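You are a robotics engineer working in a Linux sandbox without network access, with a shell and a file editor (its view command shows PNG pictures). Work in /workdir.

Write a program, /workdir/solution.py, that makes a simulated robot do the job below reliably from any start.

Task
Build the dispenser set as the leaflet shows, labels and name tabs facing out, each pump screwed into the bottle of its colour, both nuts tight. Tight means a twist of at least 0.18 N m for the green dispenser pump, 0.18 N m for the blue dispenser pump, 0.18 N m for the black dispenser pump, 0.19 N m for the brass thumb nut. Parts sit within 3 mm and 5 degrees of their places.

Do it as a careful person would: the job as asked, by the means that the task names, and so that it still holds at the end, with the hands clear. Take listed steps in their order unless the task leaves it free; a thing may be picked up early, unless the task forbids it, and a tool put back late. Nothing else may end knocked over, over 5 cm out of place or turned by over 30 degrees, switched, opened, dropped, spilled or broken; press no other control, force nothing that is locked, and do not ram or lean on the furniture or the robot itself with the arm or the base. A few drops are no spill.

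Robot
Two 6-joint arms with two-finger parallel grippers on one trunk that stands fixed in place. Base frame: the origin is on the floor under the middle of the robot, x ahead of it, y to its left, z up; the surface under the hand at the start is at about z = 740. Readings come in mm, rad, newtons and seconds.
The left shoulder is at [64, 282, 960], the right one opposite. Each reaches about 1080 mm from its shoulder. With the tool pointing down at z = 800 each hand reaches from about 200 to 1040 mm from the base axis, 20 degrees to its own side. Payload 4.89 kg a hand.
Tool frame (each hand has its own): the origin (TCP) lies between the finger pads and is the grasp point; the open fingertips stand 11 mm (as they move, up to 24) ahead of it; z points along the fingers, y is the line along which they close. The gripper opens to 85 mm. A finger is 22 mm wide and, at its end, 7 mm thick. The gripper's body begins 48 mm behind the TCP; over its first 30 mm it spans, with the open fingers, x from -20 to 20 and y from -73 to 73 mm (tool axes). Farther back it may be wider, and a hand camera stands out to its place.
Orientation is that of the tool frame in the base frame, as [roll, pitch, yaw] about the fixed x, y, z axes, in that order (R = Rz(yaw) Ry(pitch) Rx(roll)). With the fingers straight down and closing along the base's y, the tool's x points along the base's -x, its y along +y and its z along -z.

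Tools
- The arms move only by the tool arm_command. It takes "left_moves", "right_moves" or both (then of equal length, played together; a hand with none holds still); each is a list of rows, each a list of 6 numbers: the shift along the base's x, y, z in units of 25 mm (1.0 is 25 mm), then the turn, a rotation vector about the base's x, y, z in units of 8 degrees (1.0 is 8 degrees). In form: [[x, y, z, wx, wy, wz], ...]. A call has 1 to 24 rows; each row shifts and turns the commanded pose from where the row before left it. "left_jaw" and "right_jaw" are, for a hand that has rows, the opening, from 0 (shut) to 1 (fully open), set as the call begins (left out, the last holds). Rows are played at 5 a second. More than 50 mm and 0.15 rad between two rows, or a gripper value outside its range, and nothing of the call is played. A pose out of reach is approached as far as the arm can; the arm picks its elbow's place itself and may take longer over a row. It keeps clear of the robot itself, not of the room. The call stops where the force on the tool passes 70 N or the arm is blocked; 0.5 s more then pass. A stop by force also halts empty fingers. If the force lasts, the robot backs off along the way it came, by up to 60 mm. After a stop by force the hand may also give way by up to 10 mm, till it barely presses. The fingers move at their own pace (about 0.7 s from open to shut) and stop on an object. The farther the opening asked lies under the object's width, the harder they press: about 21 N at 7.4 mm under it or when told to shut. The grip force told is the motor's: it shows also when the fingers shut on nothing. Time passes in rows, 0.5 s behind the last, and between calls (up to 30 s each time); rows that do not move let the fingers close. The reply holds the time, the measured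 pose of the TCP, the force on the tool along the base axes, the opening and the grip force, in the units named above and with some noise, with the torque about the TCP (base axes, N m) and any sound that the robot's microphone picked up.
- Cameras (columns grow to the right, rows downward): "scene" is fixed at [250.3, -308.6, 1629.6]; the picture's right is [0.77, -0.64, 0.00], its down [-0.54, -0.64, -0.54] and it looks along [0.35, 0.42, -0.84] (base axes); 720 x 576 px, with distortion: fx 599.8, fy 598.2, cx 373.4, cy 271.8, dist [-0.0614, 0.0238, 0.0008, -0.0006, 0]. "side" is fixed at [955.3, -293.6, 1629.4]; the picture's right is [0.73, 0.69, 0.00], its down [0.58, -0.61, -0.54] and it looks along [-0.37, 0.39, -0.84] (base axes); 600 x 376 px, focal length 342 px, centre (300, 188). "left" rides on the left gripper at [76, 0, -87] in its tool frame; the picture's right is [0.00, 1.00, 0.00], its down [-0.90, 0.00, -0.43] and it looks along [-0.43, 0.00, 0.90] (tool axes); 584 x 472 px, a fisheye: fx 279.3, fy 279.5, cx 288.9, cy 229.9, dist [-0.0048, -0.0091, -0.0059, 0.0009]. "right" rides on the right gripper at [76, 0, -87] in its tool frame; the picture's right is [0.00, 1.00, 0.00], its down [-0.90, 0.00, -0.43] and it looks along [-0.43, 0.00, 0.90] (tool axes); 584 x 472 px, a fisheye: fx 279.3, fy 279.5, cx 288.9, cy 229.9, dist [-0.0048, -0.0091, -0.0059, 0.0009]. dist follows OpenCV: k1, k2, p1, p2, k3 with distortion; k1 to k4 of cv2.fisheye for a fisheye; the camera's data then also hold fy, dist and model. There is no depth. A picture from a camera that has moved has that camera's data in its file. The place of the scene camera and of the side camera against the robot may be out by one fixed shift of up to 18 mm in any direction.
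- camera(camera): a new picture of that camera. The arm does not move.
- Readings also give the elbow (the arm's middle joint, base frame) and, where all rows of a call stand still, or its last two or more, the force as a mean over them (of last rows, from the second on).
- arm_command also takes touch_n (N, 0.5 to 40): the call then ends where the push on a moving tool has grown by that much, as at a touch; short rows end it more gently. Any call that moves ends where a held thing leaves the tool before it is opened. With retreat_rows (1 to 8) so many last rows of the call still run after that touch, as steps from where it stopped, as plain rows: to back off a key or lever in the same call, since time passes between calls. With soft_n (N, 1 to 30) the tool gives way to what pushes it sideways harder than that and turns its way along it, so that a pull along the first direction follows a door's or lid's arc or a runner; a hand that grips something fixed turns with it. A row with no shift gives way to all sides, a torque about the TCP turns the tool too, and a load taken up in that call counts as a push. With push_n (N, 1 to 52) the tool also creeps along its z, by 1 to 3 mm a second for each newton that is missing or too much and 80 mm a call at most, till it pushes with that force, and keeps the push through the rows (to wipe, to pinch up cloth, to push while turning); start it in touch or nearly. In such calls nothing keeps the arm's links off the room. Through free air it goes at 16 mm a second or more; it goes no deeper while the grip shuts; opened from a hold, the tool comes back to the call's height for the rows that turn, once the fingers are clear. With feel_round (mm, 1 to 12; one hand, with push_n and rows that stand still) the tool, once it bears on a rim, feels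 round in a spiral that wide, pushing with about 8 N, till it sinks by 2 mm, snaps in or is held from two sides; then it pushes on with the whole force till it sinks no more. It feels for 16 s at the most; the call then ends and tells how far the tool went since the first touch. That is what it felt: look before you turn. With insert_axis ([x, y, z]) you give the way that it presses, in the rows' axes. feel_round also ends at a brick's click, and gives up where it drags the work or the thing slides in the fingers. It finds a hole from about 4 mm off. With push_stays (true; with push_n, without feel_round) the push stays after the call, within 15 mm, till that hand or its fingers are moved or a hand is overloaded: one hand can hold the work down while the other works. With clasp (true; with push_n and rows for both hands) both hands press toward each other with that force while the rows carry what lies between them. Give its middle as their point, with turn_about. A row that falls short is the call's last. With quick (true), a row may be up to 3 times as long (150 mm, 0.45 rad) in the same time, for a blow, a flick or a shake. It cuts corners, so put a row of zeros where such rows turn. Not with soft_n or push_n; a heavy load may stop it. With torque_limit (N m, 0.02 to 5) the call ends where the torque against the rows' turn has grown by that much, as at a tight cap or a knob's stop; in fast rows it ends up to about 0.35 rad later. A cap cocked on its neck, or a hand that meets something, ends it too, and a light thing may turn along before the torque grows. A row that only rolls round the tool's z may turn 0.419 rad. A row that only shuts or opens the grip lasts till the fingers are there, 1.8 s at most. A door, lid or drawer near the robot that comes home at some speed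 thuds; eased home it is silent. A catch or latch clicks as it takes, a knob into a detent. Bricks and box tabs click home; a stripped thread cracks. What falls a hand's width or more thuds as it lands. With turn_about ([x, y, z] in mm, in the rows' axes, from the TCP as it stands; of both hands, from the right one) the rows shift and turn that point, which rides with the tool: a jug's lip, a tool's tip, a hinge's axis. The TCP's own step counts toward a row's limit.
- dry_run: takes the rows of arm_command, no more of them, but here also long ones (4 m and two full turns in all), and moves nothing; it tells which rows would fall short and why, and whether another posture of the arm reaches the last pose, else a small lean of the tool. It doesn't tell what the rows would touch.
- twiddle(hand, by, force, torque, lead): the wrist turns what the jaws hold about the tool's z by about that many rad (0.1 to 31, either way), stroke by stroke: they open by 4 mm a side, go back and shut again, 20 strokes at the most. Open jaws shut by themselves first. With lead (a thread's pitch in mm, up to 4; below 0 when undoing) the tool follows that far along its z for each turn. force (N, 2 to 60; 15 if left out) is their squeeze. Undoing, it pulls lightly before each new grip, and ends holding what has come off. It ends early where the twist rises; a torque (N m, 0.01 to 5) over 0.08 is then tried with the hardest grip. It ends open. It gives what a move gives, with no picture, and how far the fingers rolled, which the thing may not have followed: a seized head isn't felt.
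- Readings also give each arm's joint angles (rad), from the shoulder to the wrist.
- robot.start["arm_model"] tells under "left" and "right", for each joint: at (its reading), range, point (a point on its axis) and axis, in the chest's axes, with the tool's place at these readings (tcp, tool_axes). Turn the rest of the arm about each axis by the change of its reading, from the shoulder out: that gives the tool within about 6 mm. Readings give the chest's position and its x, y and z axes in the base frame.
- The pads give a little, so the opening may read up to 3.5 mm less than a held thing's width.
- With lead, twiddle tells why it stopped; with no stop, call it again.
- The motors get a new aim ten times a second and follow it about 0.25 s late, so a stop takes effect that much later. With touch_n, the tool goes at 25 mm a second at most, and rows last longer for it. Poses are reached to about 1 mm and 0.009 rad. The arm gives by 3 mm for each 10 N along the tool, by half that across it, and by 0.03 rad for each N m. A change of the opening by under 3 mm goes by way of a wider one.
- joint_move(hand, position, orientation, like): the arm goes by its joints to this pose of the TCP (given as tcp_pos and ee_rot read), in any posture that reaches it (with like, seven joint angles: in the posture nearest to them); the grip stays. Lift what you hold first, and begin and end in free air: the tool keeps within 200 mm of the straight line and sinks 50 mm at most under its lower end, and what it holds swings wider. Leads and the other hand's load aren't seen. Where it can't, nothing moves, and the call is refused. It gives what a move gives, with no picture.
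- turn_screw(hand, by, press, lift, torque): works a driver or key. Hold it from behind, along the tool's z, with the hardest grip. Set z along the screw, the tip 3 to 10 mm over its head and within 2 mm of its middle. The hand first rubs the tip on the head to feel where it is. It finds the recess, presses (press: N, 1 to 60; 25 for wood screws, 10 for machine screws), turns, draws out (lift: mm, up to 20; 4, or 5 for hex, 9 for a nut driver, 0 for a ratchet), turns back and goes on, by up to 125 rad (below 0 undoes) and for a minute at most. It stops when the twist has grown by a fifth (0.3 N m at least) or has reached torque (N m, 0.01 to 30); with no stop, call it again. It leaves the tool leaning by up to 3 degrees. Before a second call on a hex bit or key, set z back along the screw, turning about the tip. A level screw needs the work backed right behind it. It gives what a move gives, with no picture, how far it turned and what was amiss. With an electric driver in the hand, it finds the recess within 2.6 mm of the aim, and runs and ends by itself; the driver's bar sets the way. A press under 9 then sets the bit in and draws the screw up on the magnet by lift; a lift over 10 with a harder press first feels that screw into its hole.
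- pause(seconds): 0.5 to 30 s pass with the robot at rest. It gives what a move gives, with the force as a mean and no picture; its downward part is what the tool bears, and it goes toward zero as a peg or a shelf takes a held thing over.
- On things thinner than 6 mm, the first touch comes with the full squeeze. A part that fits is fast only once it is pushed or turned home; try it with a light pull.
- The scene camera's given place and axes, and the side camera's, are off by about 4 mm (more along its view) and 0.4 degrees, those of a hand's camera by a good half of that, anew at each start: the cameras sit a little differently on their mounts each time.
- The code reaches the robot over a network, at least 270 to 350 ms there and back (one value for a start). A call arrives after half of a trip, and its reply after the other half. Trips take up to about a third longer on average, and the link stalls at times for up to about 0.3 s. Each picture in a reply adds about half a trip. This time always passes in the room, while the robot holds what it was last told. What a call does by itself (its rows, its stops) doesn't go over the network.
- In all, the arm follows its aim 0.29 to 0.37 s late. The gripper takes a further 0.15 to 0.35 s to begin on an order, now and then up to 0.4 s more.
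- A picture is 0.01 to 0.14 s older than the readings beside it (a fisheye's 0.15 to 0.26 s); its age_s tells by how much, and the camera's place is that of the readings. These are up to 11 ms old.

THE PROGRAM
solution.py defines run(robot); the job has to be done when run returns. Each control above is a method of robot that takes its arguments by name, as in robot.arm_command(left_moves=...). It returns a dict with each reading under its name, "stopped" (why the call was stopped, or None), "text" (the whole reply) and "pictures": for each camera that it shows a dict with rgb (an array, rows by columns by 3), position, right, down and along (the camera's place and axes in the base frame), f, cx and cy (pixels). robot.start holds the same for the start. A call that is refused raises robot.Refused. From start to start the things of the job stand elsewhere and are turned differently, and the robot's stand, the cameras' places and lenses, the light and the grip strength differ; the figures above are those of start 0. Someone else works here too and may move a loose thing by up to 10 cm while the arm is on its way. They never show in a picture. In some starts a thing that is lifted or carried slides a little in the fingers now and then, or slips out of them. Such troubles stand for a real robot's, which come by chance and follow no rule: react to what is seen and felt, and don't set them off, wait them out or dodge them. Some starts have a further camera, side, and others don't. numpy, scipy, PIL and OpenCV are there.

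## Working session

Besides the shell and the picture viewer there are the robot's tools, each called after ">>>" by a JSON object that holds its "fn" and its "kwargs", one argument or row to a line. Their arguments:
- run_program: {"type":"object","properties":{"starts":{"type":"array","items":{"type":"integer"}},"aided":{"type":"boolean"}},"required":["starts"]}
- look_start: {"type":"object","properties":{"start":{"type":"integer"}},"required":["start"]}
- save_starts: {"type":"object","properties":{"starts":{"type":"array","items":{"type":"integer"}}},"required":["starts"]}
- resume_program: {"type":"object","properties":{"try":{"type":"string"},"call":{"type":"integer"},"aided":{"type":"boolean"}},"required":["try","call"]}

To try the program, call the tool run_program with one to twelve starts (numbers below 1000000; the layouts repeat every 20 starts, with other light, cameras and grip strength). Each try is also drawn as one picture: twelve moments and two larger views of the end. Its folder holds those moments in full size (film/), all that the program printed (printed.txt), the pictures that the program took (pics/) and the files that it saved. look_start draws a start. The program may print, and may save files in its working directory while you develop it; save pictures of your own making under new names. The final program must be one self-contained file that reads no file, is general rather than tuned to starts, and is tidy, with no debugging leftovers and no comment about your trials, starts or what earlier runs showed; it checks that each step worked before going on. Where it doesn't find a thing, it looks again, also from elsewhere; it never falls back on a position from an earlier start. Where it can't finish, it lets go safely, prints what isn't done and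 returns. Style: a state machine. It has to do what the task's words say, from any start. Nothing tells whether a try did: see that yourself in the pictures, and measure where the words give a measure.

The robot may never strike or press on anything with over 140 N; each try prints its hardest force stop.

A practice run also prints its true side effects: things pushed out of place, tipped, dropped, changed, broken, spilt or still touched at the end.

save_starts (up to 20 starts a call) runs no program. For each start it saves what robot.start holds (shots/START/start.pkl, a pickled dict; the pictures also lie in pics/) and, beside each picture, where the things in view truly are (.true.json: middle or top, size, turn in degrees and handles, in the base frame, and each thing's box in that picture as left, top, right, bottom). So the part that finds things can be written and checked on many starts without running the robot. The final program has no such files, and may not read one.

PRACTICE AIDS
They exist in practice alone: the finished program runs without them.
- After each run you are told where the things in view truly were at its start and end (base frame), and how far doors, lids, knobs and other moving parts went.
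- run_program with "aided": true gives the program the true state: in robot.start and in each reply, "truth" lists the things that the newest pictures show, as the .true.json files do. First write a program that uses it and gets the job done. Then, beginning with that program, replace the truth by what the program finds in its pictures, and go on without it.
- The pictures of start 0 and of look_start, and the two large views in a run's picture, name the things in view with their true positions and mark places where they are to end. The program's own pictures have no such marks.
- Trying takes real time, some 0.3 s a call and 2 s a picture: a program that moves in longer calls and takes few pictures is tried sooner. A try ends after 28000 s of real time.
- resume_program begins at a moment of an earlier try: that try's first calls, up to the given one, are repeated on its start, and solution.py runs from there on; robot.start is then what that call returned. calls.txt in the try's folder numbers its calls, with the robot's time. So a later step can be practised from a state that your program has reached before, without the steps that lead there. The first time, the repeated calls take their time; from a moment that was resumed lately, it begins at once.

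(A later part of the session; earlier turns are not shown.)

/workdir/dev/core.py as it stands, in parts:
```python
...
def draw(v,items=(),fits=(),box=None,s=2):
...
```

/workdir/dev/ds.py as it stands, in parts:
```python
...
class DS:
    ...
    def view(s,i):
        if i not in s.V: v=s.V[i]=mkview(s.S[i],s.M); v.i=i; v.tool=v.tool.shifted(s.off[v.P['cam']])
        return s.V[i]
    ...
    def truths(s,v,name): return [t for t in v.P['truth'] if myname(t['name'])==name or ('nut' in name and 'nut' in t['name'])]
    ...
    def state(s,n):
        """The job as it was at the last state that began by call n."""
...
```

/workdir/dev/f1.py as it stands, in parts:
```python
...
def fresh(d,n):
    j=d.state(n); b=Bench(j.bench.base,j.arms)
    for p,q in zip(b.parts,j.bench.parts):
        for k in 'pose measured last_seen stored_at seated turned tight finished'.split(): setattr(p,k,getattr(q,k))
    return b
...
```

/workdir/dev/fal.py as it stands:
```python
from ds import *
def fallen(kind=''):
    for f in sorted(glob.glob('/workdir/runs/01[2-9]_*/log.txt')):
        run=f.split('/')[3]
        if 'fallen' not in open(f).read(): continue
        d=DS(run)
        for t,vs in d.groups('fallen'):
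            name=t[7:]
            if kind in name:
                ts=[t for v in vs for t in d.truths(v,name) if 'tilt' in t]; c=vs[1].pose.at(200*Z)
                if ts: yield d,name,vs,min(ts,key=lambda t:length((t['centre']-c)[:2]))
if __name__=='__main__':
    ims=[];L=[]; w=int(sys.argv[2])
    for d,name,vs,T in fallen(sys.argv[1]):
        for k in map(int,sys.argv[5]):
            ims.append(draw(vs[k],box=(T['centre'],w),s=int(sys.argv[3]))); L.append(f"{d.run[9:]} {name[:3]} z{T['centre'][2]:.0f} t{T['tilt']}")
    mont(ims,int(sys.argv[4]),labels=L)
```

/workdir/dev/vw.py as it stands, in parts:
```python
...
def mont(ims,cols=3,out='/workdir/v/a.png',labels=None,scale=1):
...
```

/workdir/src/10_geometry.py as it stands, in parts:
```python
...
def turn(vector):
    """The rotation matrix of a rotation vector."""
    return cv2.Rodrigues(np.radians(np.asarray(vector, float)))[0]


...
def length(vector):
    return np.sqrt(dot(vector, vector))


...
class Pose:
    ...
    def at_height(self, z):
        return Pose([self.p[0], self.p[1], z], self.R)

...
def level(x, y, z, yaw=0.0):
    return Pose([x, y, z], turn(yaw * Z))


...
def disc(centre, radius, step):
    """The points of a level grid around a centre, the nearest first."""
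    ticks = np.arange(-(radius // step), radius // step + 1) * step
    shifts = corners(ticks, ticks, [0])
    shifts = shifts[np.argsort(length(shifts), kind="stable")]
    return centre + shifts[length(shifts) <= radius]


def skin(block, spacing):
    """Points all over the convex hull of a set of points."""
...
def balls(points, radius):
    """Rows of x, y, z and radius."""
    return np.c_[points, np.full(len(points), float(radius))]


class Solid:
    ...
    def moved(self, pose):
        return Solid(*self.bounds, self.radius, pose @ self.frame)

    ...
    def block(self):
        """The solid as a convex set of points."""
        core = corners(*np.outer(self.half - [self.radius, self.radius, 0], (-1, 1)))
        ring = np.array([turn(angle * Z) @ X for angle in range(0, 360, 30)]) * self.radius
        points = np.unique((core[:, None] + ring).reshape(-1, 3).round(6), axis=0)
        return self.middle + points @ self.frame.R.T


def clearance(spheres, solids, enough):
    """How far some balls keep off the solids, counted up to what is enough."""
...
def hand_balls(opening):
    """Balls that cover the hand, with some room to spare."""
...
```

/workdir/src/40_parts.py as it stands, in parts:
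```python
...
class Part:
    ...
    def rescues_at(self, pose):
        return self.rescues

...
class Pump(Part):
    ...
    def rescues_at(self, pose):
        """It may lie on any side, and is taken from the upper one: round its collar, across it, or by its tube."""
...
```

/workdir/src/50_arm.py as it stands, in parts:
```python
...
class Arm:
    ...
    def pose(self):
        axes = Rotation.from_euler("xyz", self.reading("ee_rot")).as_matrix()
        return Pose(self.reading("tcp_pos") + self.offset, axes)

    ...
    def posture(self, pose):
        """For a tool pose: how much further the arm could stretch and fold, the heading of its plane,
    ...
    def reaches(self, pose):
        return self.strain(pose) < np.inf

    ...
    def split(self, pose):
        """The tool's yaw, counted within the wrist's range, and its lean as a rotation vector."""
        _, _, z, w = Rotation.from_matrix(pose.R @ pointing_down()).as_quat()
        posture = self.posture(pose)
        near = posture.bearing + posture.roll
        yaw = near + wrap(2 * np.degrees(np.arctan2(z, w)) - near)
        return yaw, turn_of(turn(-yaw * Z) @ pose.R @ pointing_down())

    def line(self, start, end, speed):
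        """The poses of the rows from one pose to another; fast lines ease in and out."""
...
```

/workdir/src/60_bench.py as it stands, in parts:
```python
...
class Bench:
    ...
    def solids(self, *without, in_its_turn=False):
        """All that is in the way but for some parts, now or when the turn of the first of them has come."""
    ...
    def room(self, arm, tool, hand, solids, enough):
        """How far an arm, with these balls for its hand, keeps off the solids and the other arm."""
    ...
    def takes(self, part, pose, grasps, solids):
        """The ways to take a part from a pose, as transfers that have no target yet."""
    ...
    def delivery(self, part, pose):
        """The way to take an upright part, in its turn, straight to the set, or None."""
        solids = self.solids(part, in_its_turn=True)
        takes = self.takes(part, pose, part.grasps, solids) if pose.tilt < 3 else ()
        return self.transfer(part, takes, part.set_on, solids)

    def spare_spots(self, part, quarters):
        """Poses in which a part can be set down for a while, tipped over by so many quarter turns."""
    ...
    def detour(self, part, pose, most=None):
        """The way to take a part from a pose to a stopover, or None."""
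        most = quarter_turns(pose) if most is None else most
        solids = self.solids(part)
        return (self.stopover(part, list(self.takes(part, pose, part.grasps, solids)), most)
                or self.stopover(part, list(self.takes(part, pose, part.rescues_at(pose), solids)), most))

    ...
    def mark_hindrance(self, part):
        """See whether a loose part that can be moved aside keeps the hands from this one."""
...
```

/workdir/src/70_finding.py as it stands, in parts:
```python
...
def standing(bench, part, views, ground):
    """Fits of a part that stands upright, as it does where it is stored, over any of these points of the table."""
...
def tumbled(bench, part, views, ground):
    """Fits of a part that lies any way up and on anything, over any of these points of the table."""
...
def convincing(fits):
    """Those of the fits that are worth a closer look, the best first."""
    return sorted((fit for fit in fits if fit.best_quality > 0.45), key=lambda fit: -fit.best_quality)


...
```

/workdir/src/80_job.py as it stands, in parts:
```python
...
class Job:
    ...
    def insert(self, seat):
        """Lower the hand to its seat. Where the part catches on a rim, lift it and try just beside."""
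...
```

```bash
cd /workdir && export OMP_NUM_THREADS=1 OPENBLAS_NUM_THREADS=1 && cat > dev/g1.py <<'EOF'
"""Replay FIND episodes: g1.py RUN:START:CALL:ntriples ..."""
from f1 import *
import core
def episode(a):
    r,s,n,k=a.split(':'); d=DS(f'{r}_start{s}'); i0=next(i for i,P in enumerate(d.S) if P['n']>int(n) and P['tag'].startswith('FIND'))
    b=fresh(d,d.S[i0]['n']); p=next(q for q in b.parts if q.name==d.S[i0]['tag'][5:]); p.taken=True
    for i in range(i0,i0+3*int(k),3):
        vs=[d.view(j) for j in range(i,i+3) if d.S[j]['tag']==d.S[i0]['tag']]
        if len(vs)<2: break
        A=np.vstack([np.eye(3)-np.outer(u,u) for u in (v.tool.R@turn(-15*Y)@Z for v in vs)])
        c=np.linalg.lstsq(A,np.concatenate([A[3*j:3*j+3]@v.pose.p for j,v in enumerate(vs)]),rcond=None)[0]
        ts=[t for v in vs for t in d.truths(v,p.name) if 'tilt' in t]
        yield d,b,p,vs,c,(min(ts,key=lambda t:length(t['centre']-c)) if ts else None)
def mid(p): return (p.skin.min(0)+p.skin.max(0))/2*Z if not isinstance(p,Pump) else -44*Z
if __name__=='__main__':
  ims=[];L=[]
  for a in sys.argv[1:]:
    for d,b,p,vs,c,T in episode(a):
        p.pose=None; gr=disc(np.r_[c[:2],b.table],200 if abs(c[2]-780)<6 else 50,p.grain); t0=time.time()
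        fs=convincing(standing(b,p,vs,gr)+tumbled(b,p,vs,gr))
        print(a[4:7],vs[0].P['n'],p.name,c.round(),T and (T['centre'],T['tilt']),f'{time.time()-t0:.0f}s')
        seen=[]
        for f in fs:
            if any(length(f.pose.at(p.core)-x)<30 for x in seen) or len(seen)>2: continue
            seen.append(f.pose.at(p.core))
            print(f'     off {length(f.pose.at(mid(p))-T["centre"]) if T else -1:.0f} t{f.pose.tilt:.0f} q {f.quality:.2f} {f.best_quality:.2f} gap {clearance(balls(f.pose.at(p.skin),0),b.solids(p),20):.1f}')
        k=vs[1]; ims.append(draw(k,[(p.edges,f.pose) for f in fs[:3]],box=(T['centre'] if T else c,110),s=1)); L.append(f"{a[4:7]} {vs[0].P['n']}")
  mont(ims,6,labels=L)
EOF
python3 dev/g1.py 017:400:906:2 017:401:636:2 017:404:680:2 017:400:423:3 017:404:438:3 | dev/cl
```

```text
400 914 black name tab [703. -41. 779.] [689,48,754],0 3s
 off 245 t36 q 0.82 0.82 gap 20
 off 2 t174 q 0.71 0.80 gap -3
 off 241 t60 q 0.72 0.73 gap 20
400 924 black name tab [710. -14. 851.] [689,48,754],0 2s
 off 80 t0 q 0.79 0.84 gap 6.8
 off 106 t12 q 0.74 0.75 gap -0.4
 off 19 t0 q 0.36 0.49 gap 0
401 643 black name tab [473. 201. 774.] [461,226,759],4 2s
 off 1 t0 q 0.42 0.58 gap -5
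401 653 black name tab [588. 77. 852.] [461,226,759],4 2s
 off 248 t37 q 0.67 0.77 gap 17.4
 off 212 t0 q 0.45 0.57 gap -12.5
404 687 black name tab [551. 199. 779.] [525,283,761],17 3s
 off 229 t33 q 0.78 0.91 gap 20
 off 244 t21 q 0.73 0.86 gap -1.4
 off 8 t0 q 0.73 0.81 gap -1
404 697 black name tab [620. 85. 836.] [525,283,761],17 2s
 off 233 t0 q 0.73 0.91 gap -1
 off 228 t90 q 0.60 0.71 gap 17.5
400 430 black pump [ 757. -164. 781.] [813,-167,754],90 3s
 off 211 t68 q 0.43 0.50 gap 20
400 440 black pump [587. -75. 840.] [813,-167,754],90 3s
400 450 black pump [ 785. -290. 780.] [813,-167,754],90 3s
 off 279 t74 q 0.60 0.59 gap -20
404 445 black pump [619. -92. 778.] [680,-91,765],100 4s
404 455 black pump [ 685. -189. 789.] [680,-91,765],100 3s
404 465 black pump [ 653. -387. 768.] [680,-91,765],100 2s
```

View /workdir/v/a.png

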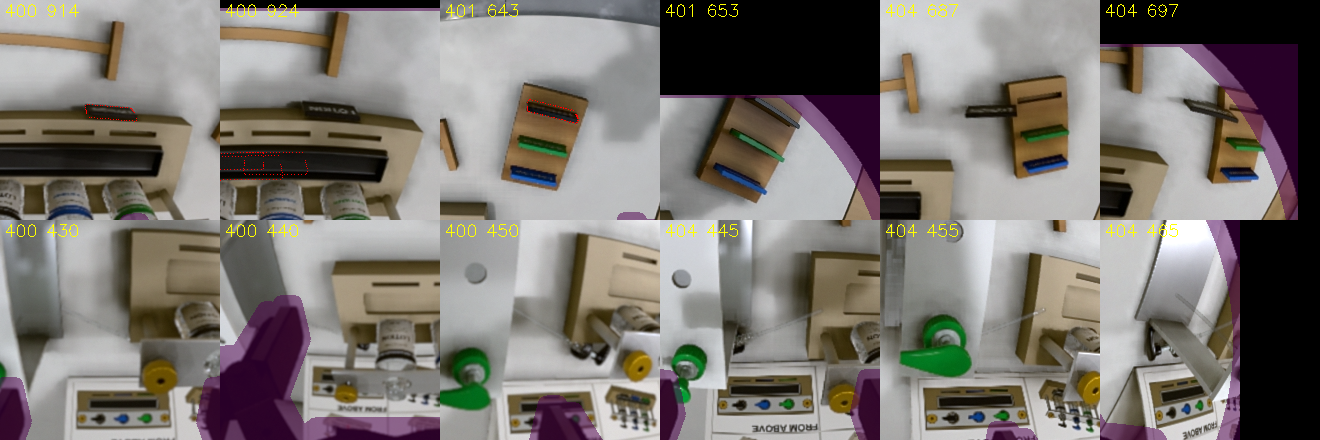

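```bash
cd /workdir && export OMP_NUM_THREADS=1 OPENBLAS_NUM_THREADS=1 && sed -i "s/'pose measured last_seen stored_at seated turned tight finished'.split(): setattr(p,k,getattr(q,k))/'pose measured last_seen stored_at seated turned tight finished taken'.split(): setattr(p,k,getattr(q,k,False))/" dev/f1.py && cat > dev/g2.py <<'EOF'
"""Why no plan? g2.py RUN:START:CALL ..."""
from f1 import *
def case(a):
    r,s,n=a.split(':'); d=DS(f'{r}_start{s}'); b=fresh(d,int(n)); name=d.state(int(n)).part.name
    return b,next(q for q in b.parts if q.name==name)
def chain(b,p):
    q=p0=p.pose; s=''; t=time.time()
    for k in range(4):
        if b.delivery(p,q): s+=' OK'; break
        tr=b.detour(p,q)
        if not tr:
            b.mark_hindrance(p); s+=' NONE '+str([o.name for o in b.parts if o.in_the_way]); break
        s+=f' {tr.arm.side[0]}w{tr.grasp.width:.0f}l{180-(tr.source@tr.grasp.pose).tilt:.0f}>t{tr.target.tilt:.0f}l{180-(tr.target@tr.grasp.pose).tilt:.0f}@{(tr.target.at(p.middle)-b.base.p)[:2].round().astype(int).tolist()}'; p.pose=q=tr.target
    p.pose=p0; return s+f' {time.time()-t:.0f}s'
if __name__=='__main__':
  for a in sys.argv[1:]:
    b,p=case(a); so=b.solids(p)
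    print(a,p.name,b.base.inv()@p.pose,'takes',[len(list(b.takes(p,p.pose,g,so))) for g in (p.grasps,p.rescues_at(p.pose))],'spots',[len(list(b.spare_spots(p,k))) for k in (0,1)],chain(b,p))
    S=list(b.spare_spots(p,0))[::8]; print('   ',[((s.p-b.base.p)[:2].round().astype(int).tolist(),int(bool(b.delivery(p,s)))) for s in S[:14]])
EOF
python3 dev/g2.py 017:403:254 017:412:153 017:403:324 017:403:108 017:409:120 | dev/cl
```

```text
017:403:254 blue bottle [-115.5,168.4,37.1] yaw -180 tilt 90 takes [0,0] spots [146,48] NONE [] 1s
 [[-80,210],1,[-50,210],1,[-80,240],1,[-20,210],1,[-50,240],1,[-110,270],1,[-80,270],1,[-20,240],1,[-230,300],1,[-260,300],1,[-50,270],1,[-110,300],1,[-80,300],1,[-20,270],1]
017:412:153 blue bottle [-113.3,312.1,22.9] yaw -92.1 tilt 90 takes [0,0] spots [178,8] NONE [] 0s
 [[-140,120],1,[-260,-210],1,[-260,-240],1,[-230,-270],1,[-260,-270],1,[-200,300],1,[-230,-300],1,[-170,300],1,[-260,-300],1,[-260,300],1,[-140,300],1,[-110,300],1,[-80,300],1,[-200,330],1]
017:403:324 green bottle [-185.9,302.2,19] yaw -62.2 tilt 90 takes [0,0] spots [202,64] NONE [] 1s
 [[-50,210],1,[-80,240],1,[-20,210],1,[-50,240],1,[-110,270],1,[-80,270],1,[-200,300],1,[-20,240],1,[-230,300],1,[-170,300],1,[-260,300],1,[-140,300],1,[-50,270],1,[-110,300],1]
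017:403:108 black bottle [-33.6,315.1,18.8] yaw 136.5 tilt 90 takes [0,0] spots [146,36] NONE ['blue bottle'] 2s
 [[-80,210],1,[-50,210],1,[-80,240],1,[-20,210],1,[-50,240],1,[-110,270],1,[-80,270],1,[-20,240],1,[-230,300],1,[-260,300],1,[-50,270],1,[-110,300],1,[-80,300],1,[-20,270],1]
017:409:120 black bottle [-31.4,189.6,18.8] yaw -160.5 tilt 90 takes [0,12] spots [172,12] rw49l30>t90l30@[-260,-278] rw49l60>t0l30@[-230,-180] OK 9s
 [[-230,-180],1,[-260,-180],1,[-260,-210],1,[-110,210],1,[-80,210],1,[-260,-240],1,[-110,240],1,[-50,210],1,[-80,240],1,[-260,-270],1,[-20,210],1,[-50,240],1,[-200,300],1,[-20,240],1]
```

```bash
cd /workdir && export OMP_NUM_THREADS=1 OPENBLAS_NUM_THREADS=1 && cat > dev/g3.py <<'EOF'
from g2 import *
def why(b,p,k=3):
    pose=p.pose; best=[]; al=b.solids(p)+[s.moved(pose) for s in p.solids]
    for g in p.grasps+p.rescues_at(pose):
      for sp in p.spins:
        t=pose@level(0,0,0,sp)@g.pose
        if 180-t.tilt<63:
            h=hand_balls(g.opening); h=np.c_[t.at(h[:,:3]),h[:,3]]; c=[clearance(h,[s],5) for s in al]; i=np.argmin(c)
            best.append((round(c[i],1),g.width,round(180-t.tilt),[int(a.reaches(t)) for a in b.arms],(al[i].middle-b.base.p).round().tolist(),al[i].half.tolist()))
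    for x in sorted(best)[-k:]: print('   ',x)
def plan(b,marks=(),s=1.1):
    im=np.full((int(520*s),int(1060*s),3),255,np.uint8); px=lambda P:np.int32(np.c_[530-b.base.inv().at(P)[:,1],170-b.base.inv().at(P)[:,0]]*s)
    for so in b.solids()[1:]: cv2.polylines(im,[cv2.convexHull(px(so.block()))],True,(0,0,0))
    cv2.line(im,(0,int(493*s)),(2000,int(493*s)),(255,0,0))
    return im
if __name__=='__main__':
    ims=[]
    for a in sys.argv[1:]:
        b,p=case(a); print(a); why(b,p); ims.append(plan(b,s=.6))
    mont(ims,2,labels=sys.argv[1:])
EOF
python3 dev/g3.py 017:403:254 017:412:153 017:403:324 017:409:120 | dev/cl
```

```text
017:403:254
 -13.5,49,25,[1,1],[-78,0,16],[13.5,146,16]
 -11,49,20,[1,0],[-78,0,16],[13.5,146,16]
 -11,49,20,[1,0],[-78,0,16],[13.5,146,16]
017:412:153
 -28.4,38,55,[0,0],[225,-0,102],[77,900,160]
 -5.7,38,44,[0,0],[-23,229,53],[24.5,19,53]
 -4.2,38,44,[0,0],[-23,229,53],[24.5,19,53]
017:403:324
 -0.2,49,15,[1,0],[-210,201,7],[36,20,7]
 -0.1,49,15,[1,0],[-251,199,7],[36,20,7]
 -0.1,49,15,[1,0],[-210,201,7],[36,20,7]
017:409:120
 3,49,30,[1,1],[-49,240,19],[24.5,19,53]
 3.6,49,15,[1,1],[-100,309,117],[13,13,11]
 5,49,30,[1,1],[0,0,-50],[2000,2000,50]
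```

View /workdir/v/a.png

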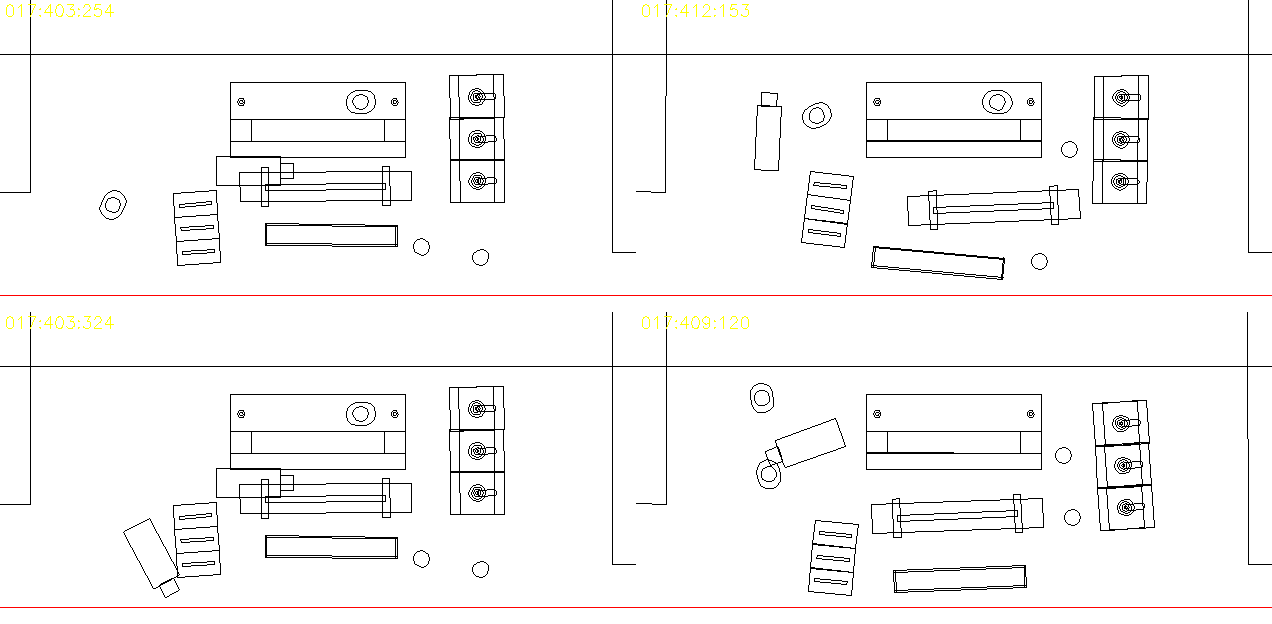

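```bash
cd /workdir && export OMP_NUM_THREADS=1 OPENBLAS_NUM_THREADS=1 && cat > /tmp/v.py <<'EOF'
import sys; sys.path.insert(0,'/workdir/dev')
from g2 import *
b,p=case('017:414:1112'); tr=b.detour(p,p.pose); a=tr.arm; t=tr.source@tr.grasp.pose; print(a.side,t,a.aim,a.posture(t)[:4])
h=np.vstack([hand_balls(85),hand_balls(tr.grasp.opening)])
for z in (30,80,130,195,260,320):
    o=t.at_height(740+z); up=a.aim.at_height(740+z)
    print(z,round(b.room(a,o,h,b.solids(),15),1),np.round(a.posture(o)[:4]),np.round([b.room(a,q,h,b.solids(),15) for q in a.line(up,o,75)]))
EOF
python3 /tmp/v.py | dev/cl; for a in "400 788 840" "401 499 560" "403 550 640" "403 820 870" "412 558 660" "412 800 830" "414 610 660" "414 719 830"; do echo "== $a"; dev/bl 017 $a 130 | grep -v -E "DROP|guess|held|STOP| set q" | sed -E 's/(black|blue|green|left|right|drip) (tab|bottle|nut|pump|trough) //'; done
```

```text
left [362.5,-100.4,762.5] yaw 179.2 tilt 135 [370.4,-95.1,851.1] yaw -90.1 tilt 170 380.4719424566622,271.4818461410414,-61.47435522918761,52.16202128180043
30 7.4 [382. 270. -61. 52.] [10. 10. 10. 10. 8. 6. 4. 4. 4. 3. 5. 5. 6. 7. 7.]
80 15 [386. 266. -61. 52.] [15. 15. 15. 15. 15. 15. 15. 9. 1. -2. -0. 7. 15. 15. 15.]
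130 15 [384. 268. -61. 52.] [15. 15. 15. 15. 15. 15. 15. 7. -3. -8. -9. -3. 7. 15. 15.]
195 10.5 [374. 278. -61. 52.] [ 15. 15. 15. 15. 15. 15. 15. 9. -3. -11. -14. -12. -4. 5. 11.]
260 -0.2 [354. 298. -61. 52.] [ 15. 15. 15. 15. 15. 15. 15. 14. 0. -10. -17. -17. -12. -5. -0.]
320 -8 [329. 323. -61. 52.] [ 15. 15. 15. 15. 15. 15. 15. 15. 6. -7. -16. -19. -17. -12. -8.]
== 400 788 840
#811 measure q 0.10 0.13 [673,12,739] -89 t0.0 | T ([674,12,740] -90 t0,25)
#816 over q 0.75 0.75 [675,11,739] 90 t0.0 | T ([674,12,740] -90 t0,25)
#818 SETBACK the fingers met something over the drip trough
#831 measure q 0.06 0.07 [669,9.2,746] 90 t30 | T ([673,9,740] -89 t0,25)
#835 over q 0.73 0.73 [669,9,746] 90 t30 | T ([673,9,740] -89 t0,25)
#837 TR left w 3 tool [673,117,777] -179 t165 to [526,-1.5,739] 90 t0.0 tool [514,107,769] -179 t135.0
== 401 499 560
#522 measure q 0.28 0.35 [562,-2.3,749] -88 t4.7 | T ([563,-2,740] -88 t0,4)
#526 over-miss q 0.65 0.65 [562,-2.3,749] -88 t4.7 | T ([563,-2,740] -88 t0,4)
#526 SETBACK the is not where it was
#538 measure q 0.19 0.20 [563,-9.8,739] -88 t0.0 | T ([563,-2,740] -88 t0,4)
#542 over-miss q 0.47 0.47 [563,-9.8,739] 91 t0.0 | T ([563,-2,740] -88 t0,4)
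#542 SETBACK the is not where it was
#555 measure q 0.30 0.38 [565,-2.5,746] 91 t13 | T ([563,-2,740] -88 t0,4)
#560 over q 0.65 0.65 [568,-1.9,746] -89 t13 | T ([563,-2,740] -88 t0,4)
== 403 550 640
#574 measure q 0.62 0.93 [651,-101,739] 0.2 t0.0 | T ([651,-100,740] 14 t0,0)
#579 over q 0.95 0.95 [651,-100,739] -60 t0.0 | T ([651,-100,740] 14 t0,0)
#581 TR left w 27 tool [650,-98,768] 120 t173 to [785,-28,863] -20 t0.0 tool [782,-27,892] 160 t173.0
#601 over q 0.96 0.96 [723,-165,854] -89 t0.0 | T ([723,-165,855] -90 t0,0)
#603 TR right w 28 tool [723,-161,883] 90 t168 to [785,27,863] 86 t0.0 tool [784,23,892] -94 t168.0
#624 over-miss q 0.74 0.74 [793,-165,854] -88 t0.0 | T ([793,-164,855] -90 t0,0)
#624 SETBACK the is not where it was
#638 measure q 0.12 0.13 [793,-165,854] -89 t0.0 | T ([793,-164,855] -90 t0,0)
== 403 820 870
#835 over-miss q 0.48 0.48 [614,303,744] -86 t0.0 | T ([612,305,745] -86 t0,13)
#835 SETBACK the is not where it was
#847 measure q 0.24 0.31 [616,305,745] -85 t16 | T ([612,305,745] -86 t0,13)
#850 over-miss q 0.60 0.60 [616,305,745] -85 t16 | T ([612,305,745] -86 t0,13)
#850 SETBACK the is not where it was
#862 measure q 0.29 0.43 [617,305,745] -85 t17 | T ([612,305,745] -86 t0,13)
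#865 over q 0.60 0.60 [617,305,745] -85 t17 | T ([612,305,745] -86 t0,13)
#868 TR left w 54 tool [603,304,776] -175 t147 to [585,99,739] -90 t0.0 tool [581,99,773] 180 t165.0
== 412 558 660
#581 measure q 0.10 0.11 [728,-168,755] 130 t174 | T ([729,-168,740] 97 t0,180)
#584 over q 0.69 0.69 [728,-168,755] -6.0 t174 | T ([729,-168,740] 97 t0,180)
#586 SETBACK the fingers met something over the right nut
#598 measure q 0.06 0.08 [727,-168,755] 59 t172 | T ([729,-168,740] 97 t0,180)
#603 over q 0.95 0.95 [728,-168,755] -1.5 t172 | T ([729,-168,740] 97 t0,180)
#608 TR left w 27 tool [715,-169,765] -6.2 t128 to [640,74,753] 153 t90 tool [648,83,764] 45 t135.0
#636 measure q 0.13 0.17 [639,71,752] -41 t90 | T ([635,66,735] 139 t0,90)
#640 over-miss q 0.52 0.52 [639,71,752] 138 t90 | T ([635,66,735] 139 t0,90)
#640 SETBACK the is not where it was
#653 measure q 0.11 0.14 [639,71,751] 145 t89 | T ([635,66,735] 139 t0,90)
#657 over q 0.60 0.60 [641,73,751] 146 t89 | T ([635,66,735] 139 t0,90)
== 412 800 830
#808 over-miss q 0.97 0.97 [566,-23,739] 84 t0.0 | T ([566,-36,740] -95 t0,0)
#808 SETBACK the is not where it was
#821 measure q 0.30 0.45 [566,-35,739] 84 t0.0 | T ([566,-36,740] -95 t0,0)
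#826 over q 0.95 0.95 [566,-35,739] -95 t0.0 | T ([566,-36,740] -95 t0,0)
== 414 610 660
#633 measure q 0.80 0.83 [488,-482,754] -157 t90 | T ([472,-442,844] -157 t0,90)
#637 over-miss q 0.65 0.65 [488,-482,754] -157 t90 | T ([472,-442,844] -157 t0,90)
#637 SETBACK the is not where it was
#649 measure q 0.82 0.84 [488,-482,754] -157 t90 | T ([472,-442,844] -157 t0,90)
#653 over q 0.62 0.62 [488,-482,754] -156 t90 | T ([472,-442,844] -157 t0,90)
#656 TR right w 28 tool [497,-504,769] 112 t135 to [520,-379,854] -89 t0.0 tool [506,-374,878] 158 t135.0
== 414 719 830
#743 measure q 0.51 0.55 [569,-271,770] -81 t75 | T ([580,-312,837] -81 t0,76)
#746 over q 0.78 0.78 [569,-271,770] -80 t75 | T ([580,-312,837] -81 t0,76)
#749 TR right w 28 tool [559,-253,789] -95 t143 to [660,-380,854] -89 t0.0 tool [655,-393,878] -112 t135.0
#784 measure q 0.04 0.06 None | T ([652,-518,846] 0.0 t0,90)
#805 measure q 0.66 0.89 [650,-474,753] 2.0 t90 | T ([652,-518,846] 0.0 t0,90)
#810 over q 0.74 0.74 [651,-475,753] 1.0 t90 | T ([652,-518,846] 0.0 t0,90)
#812 SETBACK the fingers met something over the green pump
#825 measure q 0.62 0.86 [650,-474,753] 1.7 t90 | T ([652,-518,846] 0.0 t0,90)
#830 over q 0.74 0.74 [651,-475,753] 0.8 t90 | T ([652,-518,846] 0.0 t0,90)
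```

```bash
cd /workdir && dev/rng 017 414 749 762 170 | grep -v -E "shot|STATE|TRANSFER"; grep -h -A14 "STATE SET_DOWN .* pump" runs/017_start4{00,03,04,12,14}/log.txt | grep -E "held|touch_n" | sed -E 's/BELIEF//; s/\[-?[23]\.[0-9]*, .*\] w/w/; s/T \[.*\] stopped in row/STOP/; s/\(.* hand\).*//' | dev/cl | cut -c1-140
```

```text
#749 r 3 [559.5,-253.3,789.2] [-1.637] w 41.1 g0 F [-0.6,0.3,0] 
#750 r 3 {jaw: 0.0} [559.5,-253.3,789.2] [-1.637] w 28.1 g38 F [0.05,0,-0.1] 
#751 r 13 [558.8,-252.8,920.5] [-1.635] w 28.1 g39 F [-0.4,0.1,-3.2] 
#752 r 18 [655.8,-393.6,1009.4] [-1.953] w 28.1 g39 F [-0.6,-0.7,0.2] 
#754 held q 0.28 0.26 n 51 green pump [660.7,-380.3,985.6] -89.3 t0.2 | TRUE ([667,-358,988] -84.0 t0,24)
#754 HOLDFIT [ 3.46 -1.18 -3.37 -2.1 -3.65 -0.1 ] EXP [660.7,-380.3,985.6] -89.3 t0.2
#755 r 3 [656.3,-392.9,994.1] [-1.953] w 28.1 g38 F [-1.2,0.6,0] 
#756 r 24 {touch_n: 3} [656.1,-393,937.5] [-1.957] w 28.1 g38 F [-0.2,1.2,-1.2] STOP14 
#757 r 8 [649.2,-393.1,995.9] [-1.955] w 28.1 g38 F [0.1,-0.2,0.1] 
#758 r 24 {touch_n: 3} [652,-393,930.9] [-1.957] w 28.1 g39 F [0.2,-0.2,0.1] STOP15 
#759 r 9 [655.8,-399.6,996.3] [-1.949] w 28.1 g38 F [-0.6,-0.1,0.3] 
#760 r 24 {touch_n: 3} [656.2,-396.8,934.6] [-1.951] w 28.1 g39 F [0.1,-0.4,-0.4] STOP15 
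#761 r 9 [655.5,-387.4,995.3] [-1.951] w 28.1 g38 F [0.5,-0.1,-0.1] 
#762 r 24 {touch_n: 3} [655.4,-390.3,913.6] [-1.951] w 28.1 g38 F [-0.3,-0.2,-0.2] STOP19 
#591 held q 0.73 0.71 n 52 blue pump [587.2,196.7,887.1] yaw 0.2 tilt 90.2 | TRUE [587,241,980] yaw 0 tilt 0,89
#592 arm r 24 {'touch_n': 4} [579.1,187.1,798.8] w 16.9 g 20.1 F [-0.3,-0.3,0] T [0.02,0.01,0] 
#593 arm r 5 {'touch_n': 4} [579.3,187.7,784.2] w 16.9 g 20 F [-0.1,0.7,1.9] STOP 5 
#627 held q 0.77 0.73 n 52 blue pump [654.8,-268.4,985.6] yaw -89.7 tilt 0.2 | TRUE [653,-269,986] yaw -90 tilt 0,1
#629 arm r 24 {'touch_n': 3} [667,-264.6,880.3] w 28.8 g 19.5 F [-0.3,0.9,0.3] STOP 24 
#727 held q 0.78 0.70 n 49 green pump [794.2,-270.4,985.3] yaw -149.2 tilt 0.2 | TRUE [795,-271,984] yaw -149 tilt 0,1
#729 arm r 24 {'touch_n': 3} [801.7,-284.7,880.4] w 28.8 g 19.9 F [-0.2,0.6,1.9] STOP 24 
#686 held q 0.66 0.49 n 41 green pump [793.2,-164.4,987] yaw -89.5 tilt 0.1 | TRUE [791,-164,985] yaw -93 tilt 0,2
#688 arm l 24 {'touch_n': 3} [781.3,-168.6,881.4] w 28.4 g 43.7 F [0.3,-0.5,0.1] STOP 24 
#661 held q 0.76 0.62 n 45 blue pump [520.3,-379.7,986.7] yaw -89.7 tilt 0.2 | TRUE [521,-379,987] yaw -87 tilt 0,0
#663 arm r 24 {'touch_n': 3} [507.3,-374.2,880.7] w 29 g 38.8 F [-0.1,-0.6,-0.1] STOP 24 
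#754 held q 0.28 0.26 n 51 green pump [660.7,-380.3,985.6] yaw -89.3 tilt 0.2 | TRUE [667,-358,988] yaw -84 tilt 0,24
#756 arm r 24 {'touch_n': 3} [656.1,-393,937.5] w 28.1 g 38.9 F [-0.2,1.2,-1.2] STOP 14 
#758 arm r 24 {'touch_n': 3} [652,-393,930.9] w 28.1 g 39.3 F [0.2,-0.2,0.1] STOP 15 
#760 arm r 24 {'touch_n': 3} [656.2,-396.8,934.6] w 28.1 g 39.1 F [0.1,-0.4,-0.4] STOP 15 
#762 arm r 24 {'touch_n': 3} [655.4,-390.3,913.6] w 28.1 g 38.2 F [-0.3,-0.2,-0.2] STOP 19 
#838 held q 0.60 0.60 n 78 green pump [422.4,210.5,885.8] yaw -135.1 tilt 90 | TRUE [392,241,979] yaw -136 tilt 0,90
#839 arm r 24 {'touch_n': 4} [380,230.7,781.4] w 4 g 33.8 F [0.6,1.1,-0.1] T [-0.02,0.03,0.01] 
#840 arm r 5 {'touch_n': 4} [380.1,230.8,766.7] w 4 g 34.5 F [0.5,0.5,0.6] STOP 5 
#875 held q 0.80 0.60 n 41 green pump [660.5,-381,987] yaw -89.1 tilt 0.1 | TRUE [661,-381,987] yaw -83 tilt 0,1
#877 arm r 24 {'touch_n': 3} [646.5,-382,905.8] w 28.6 g 38.6 F [1,0.4,0.5] STOP 21 
```

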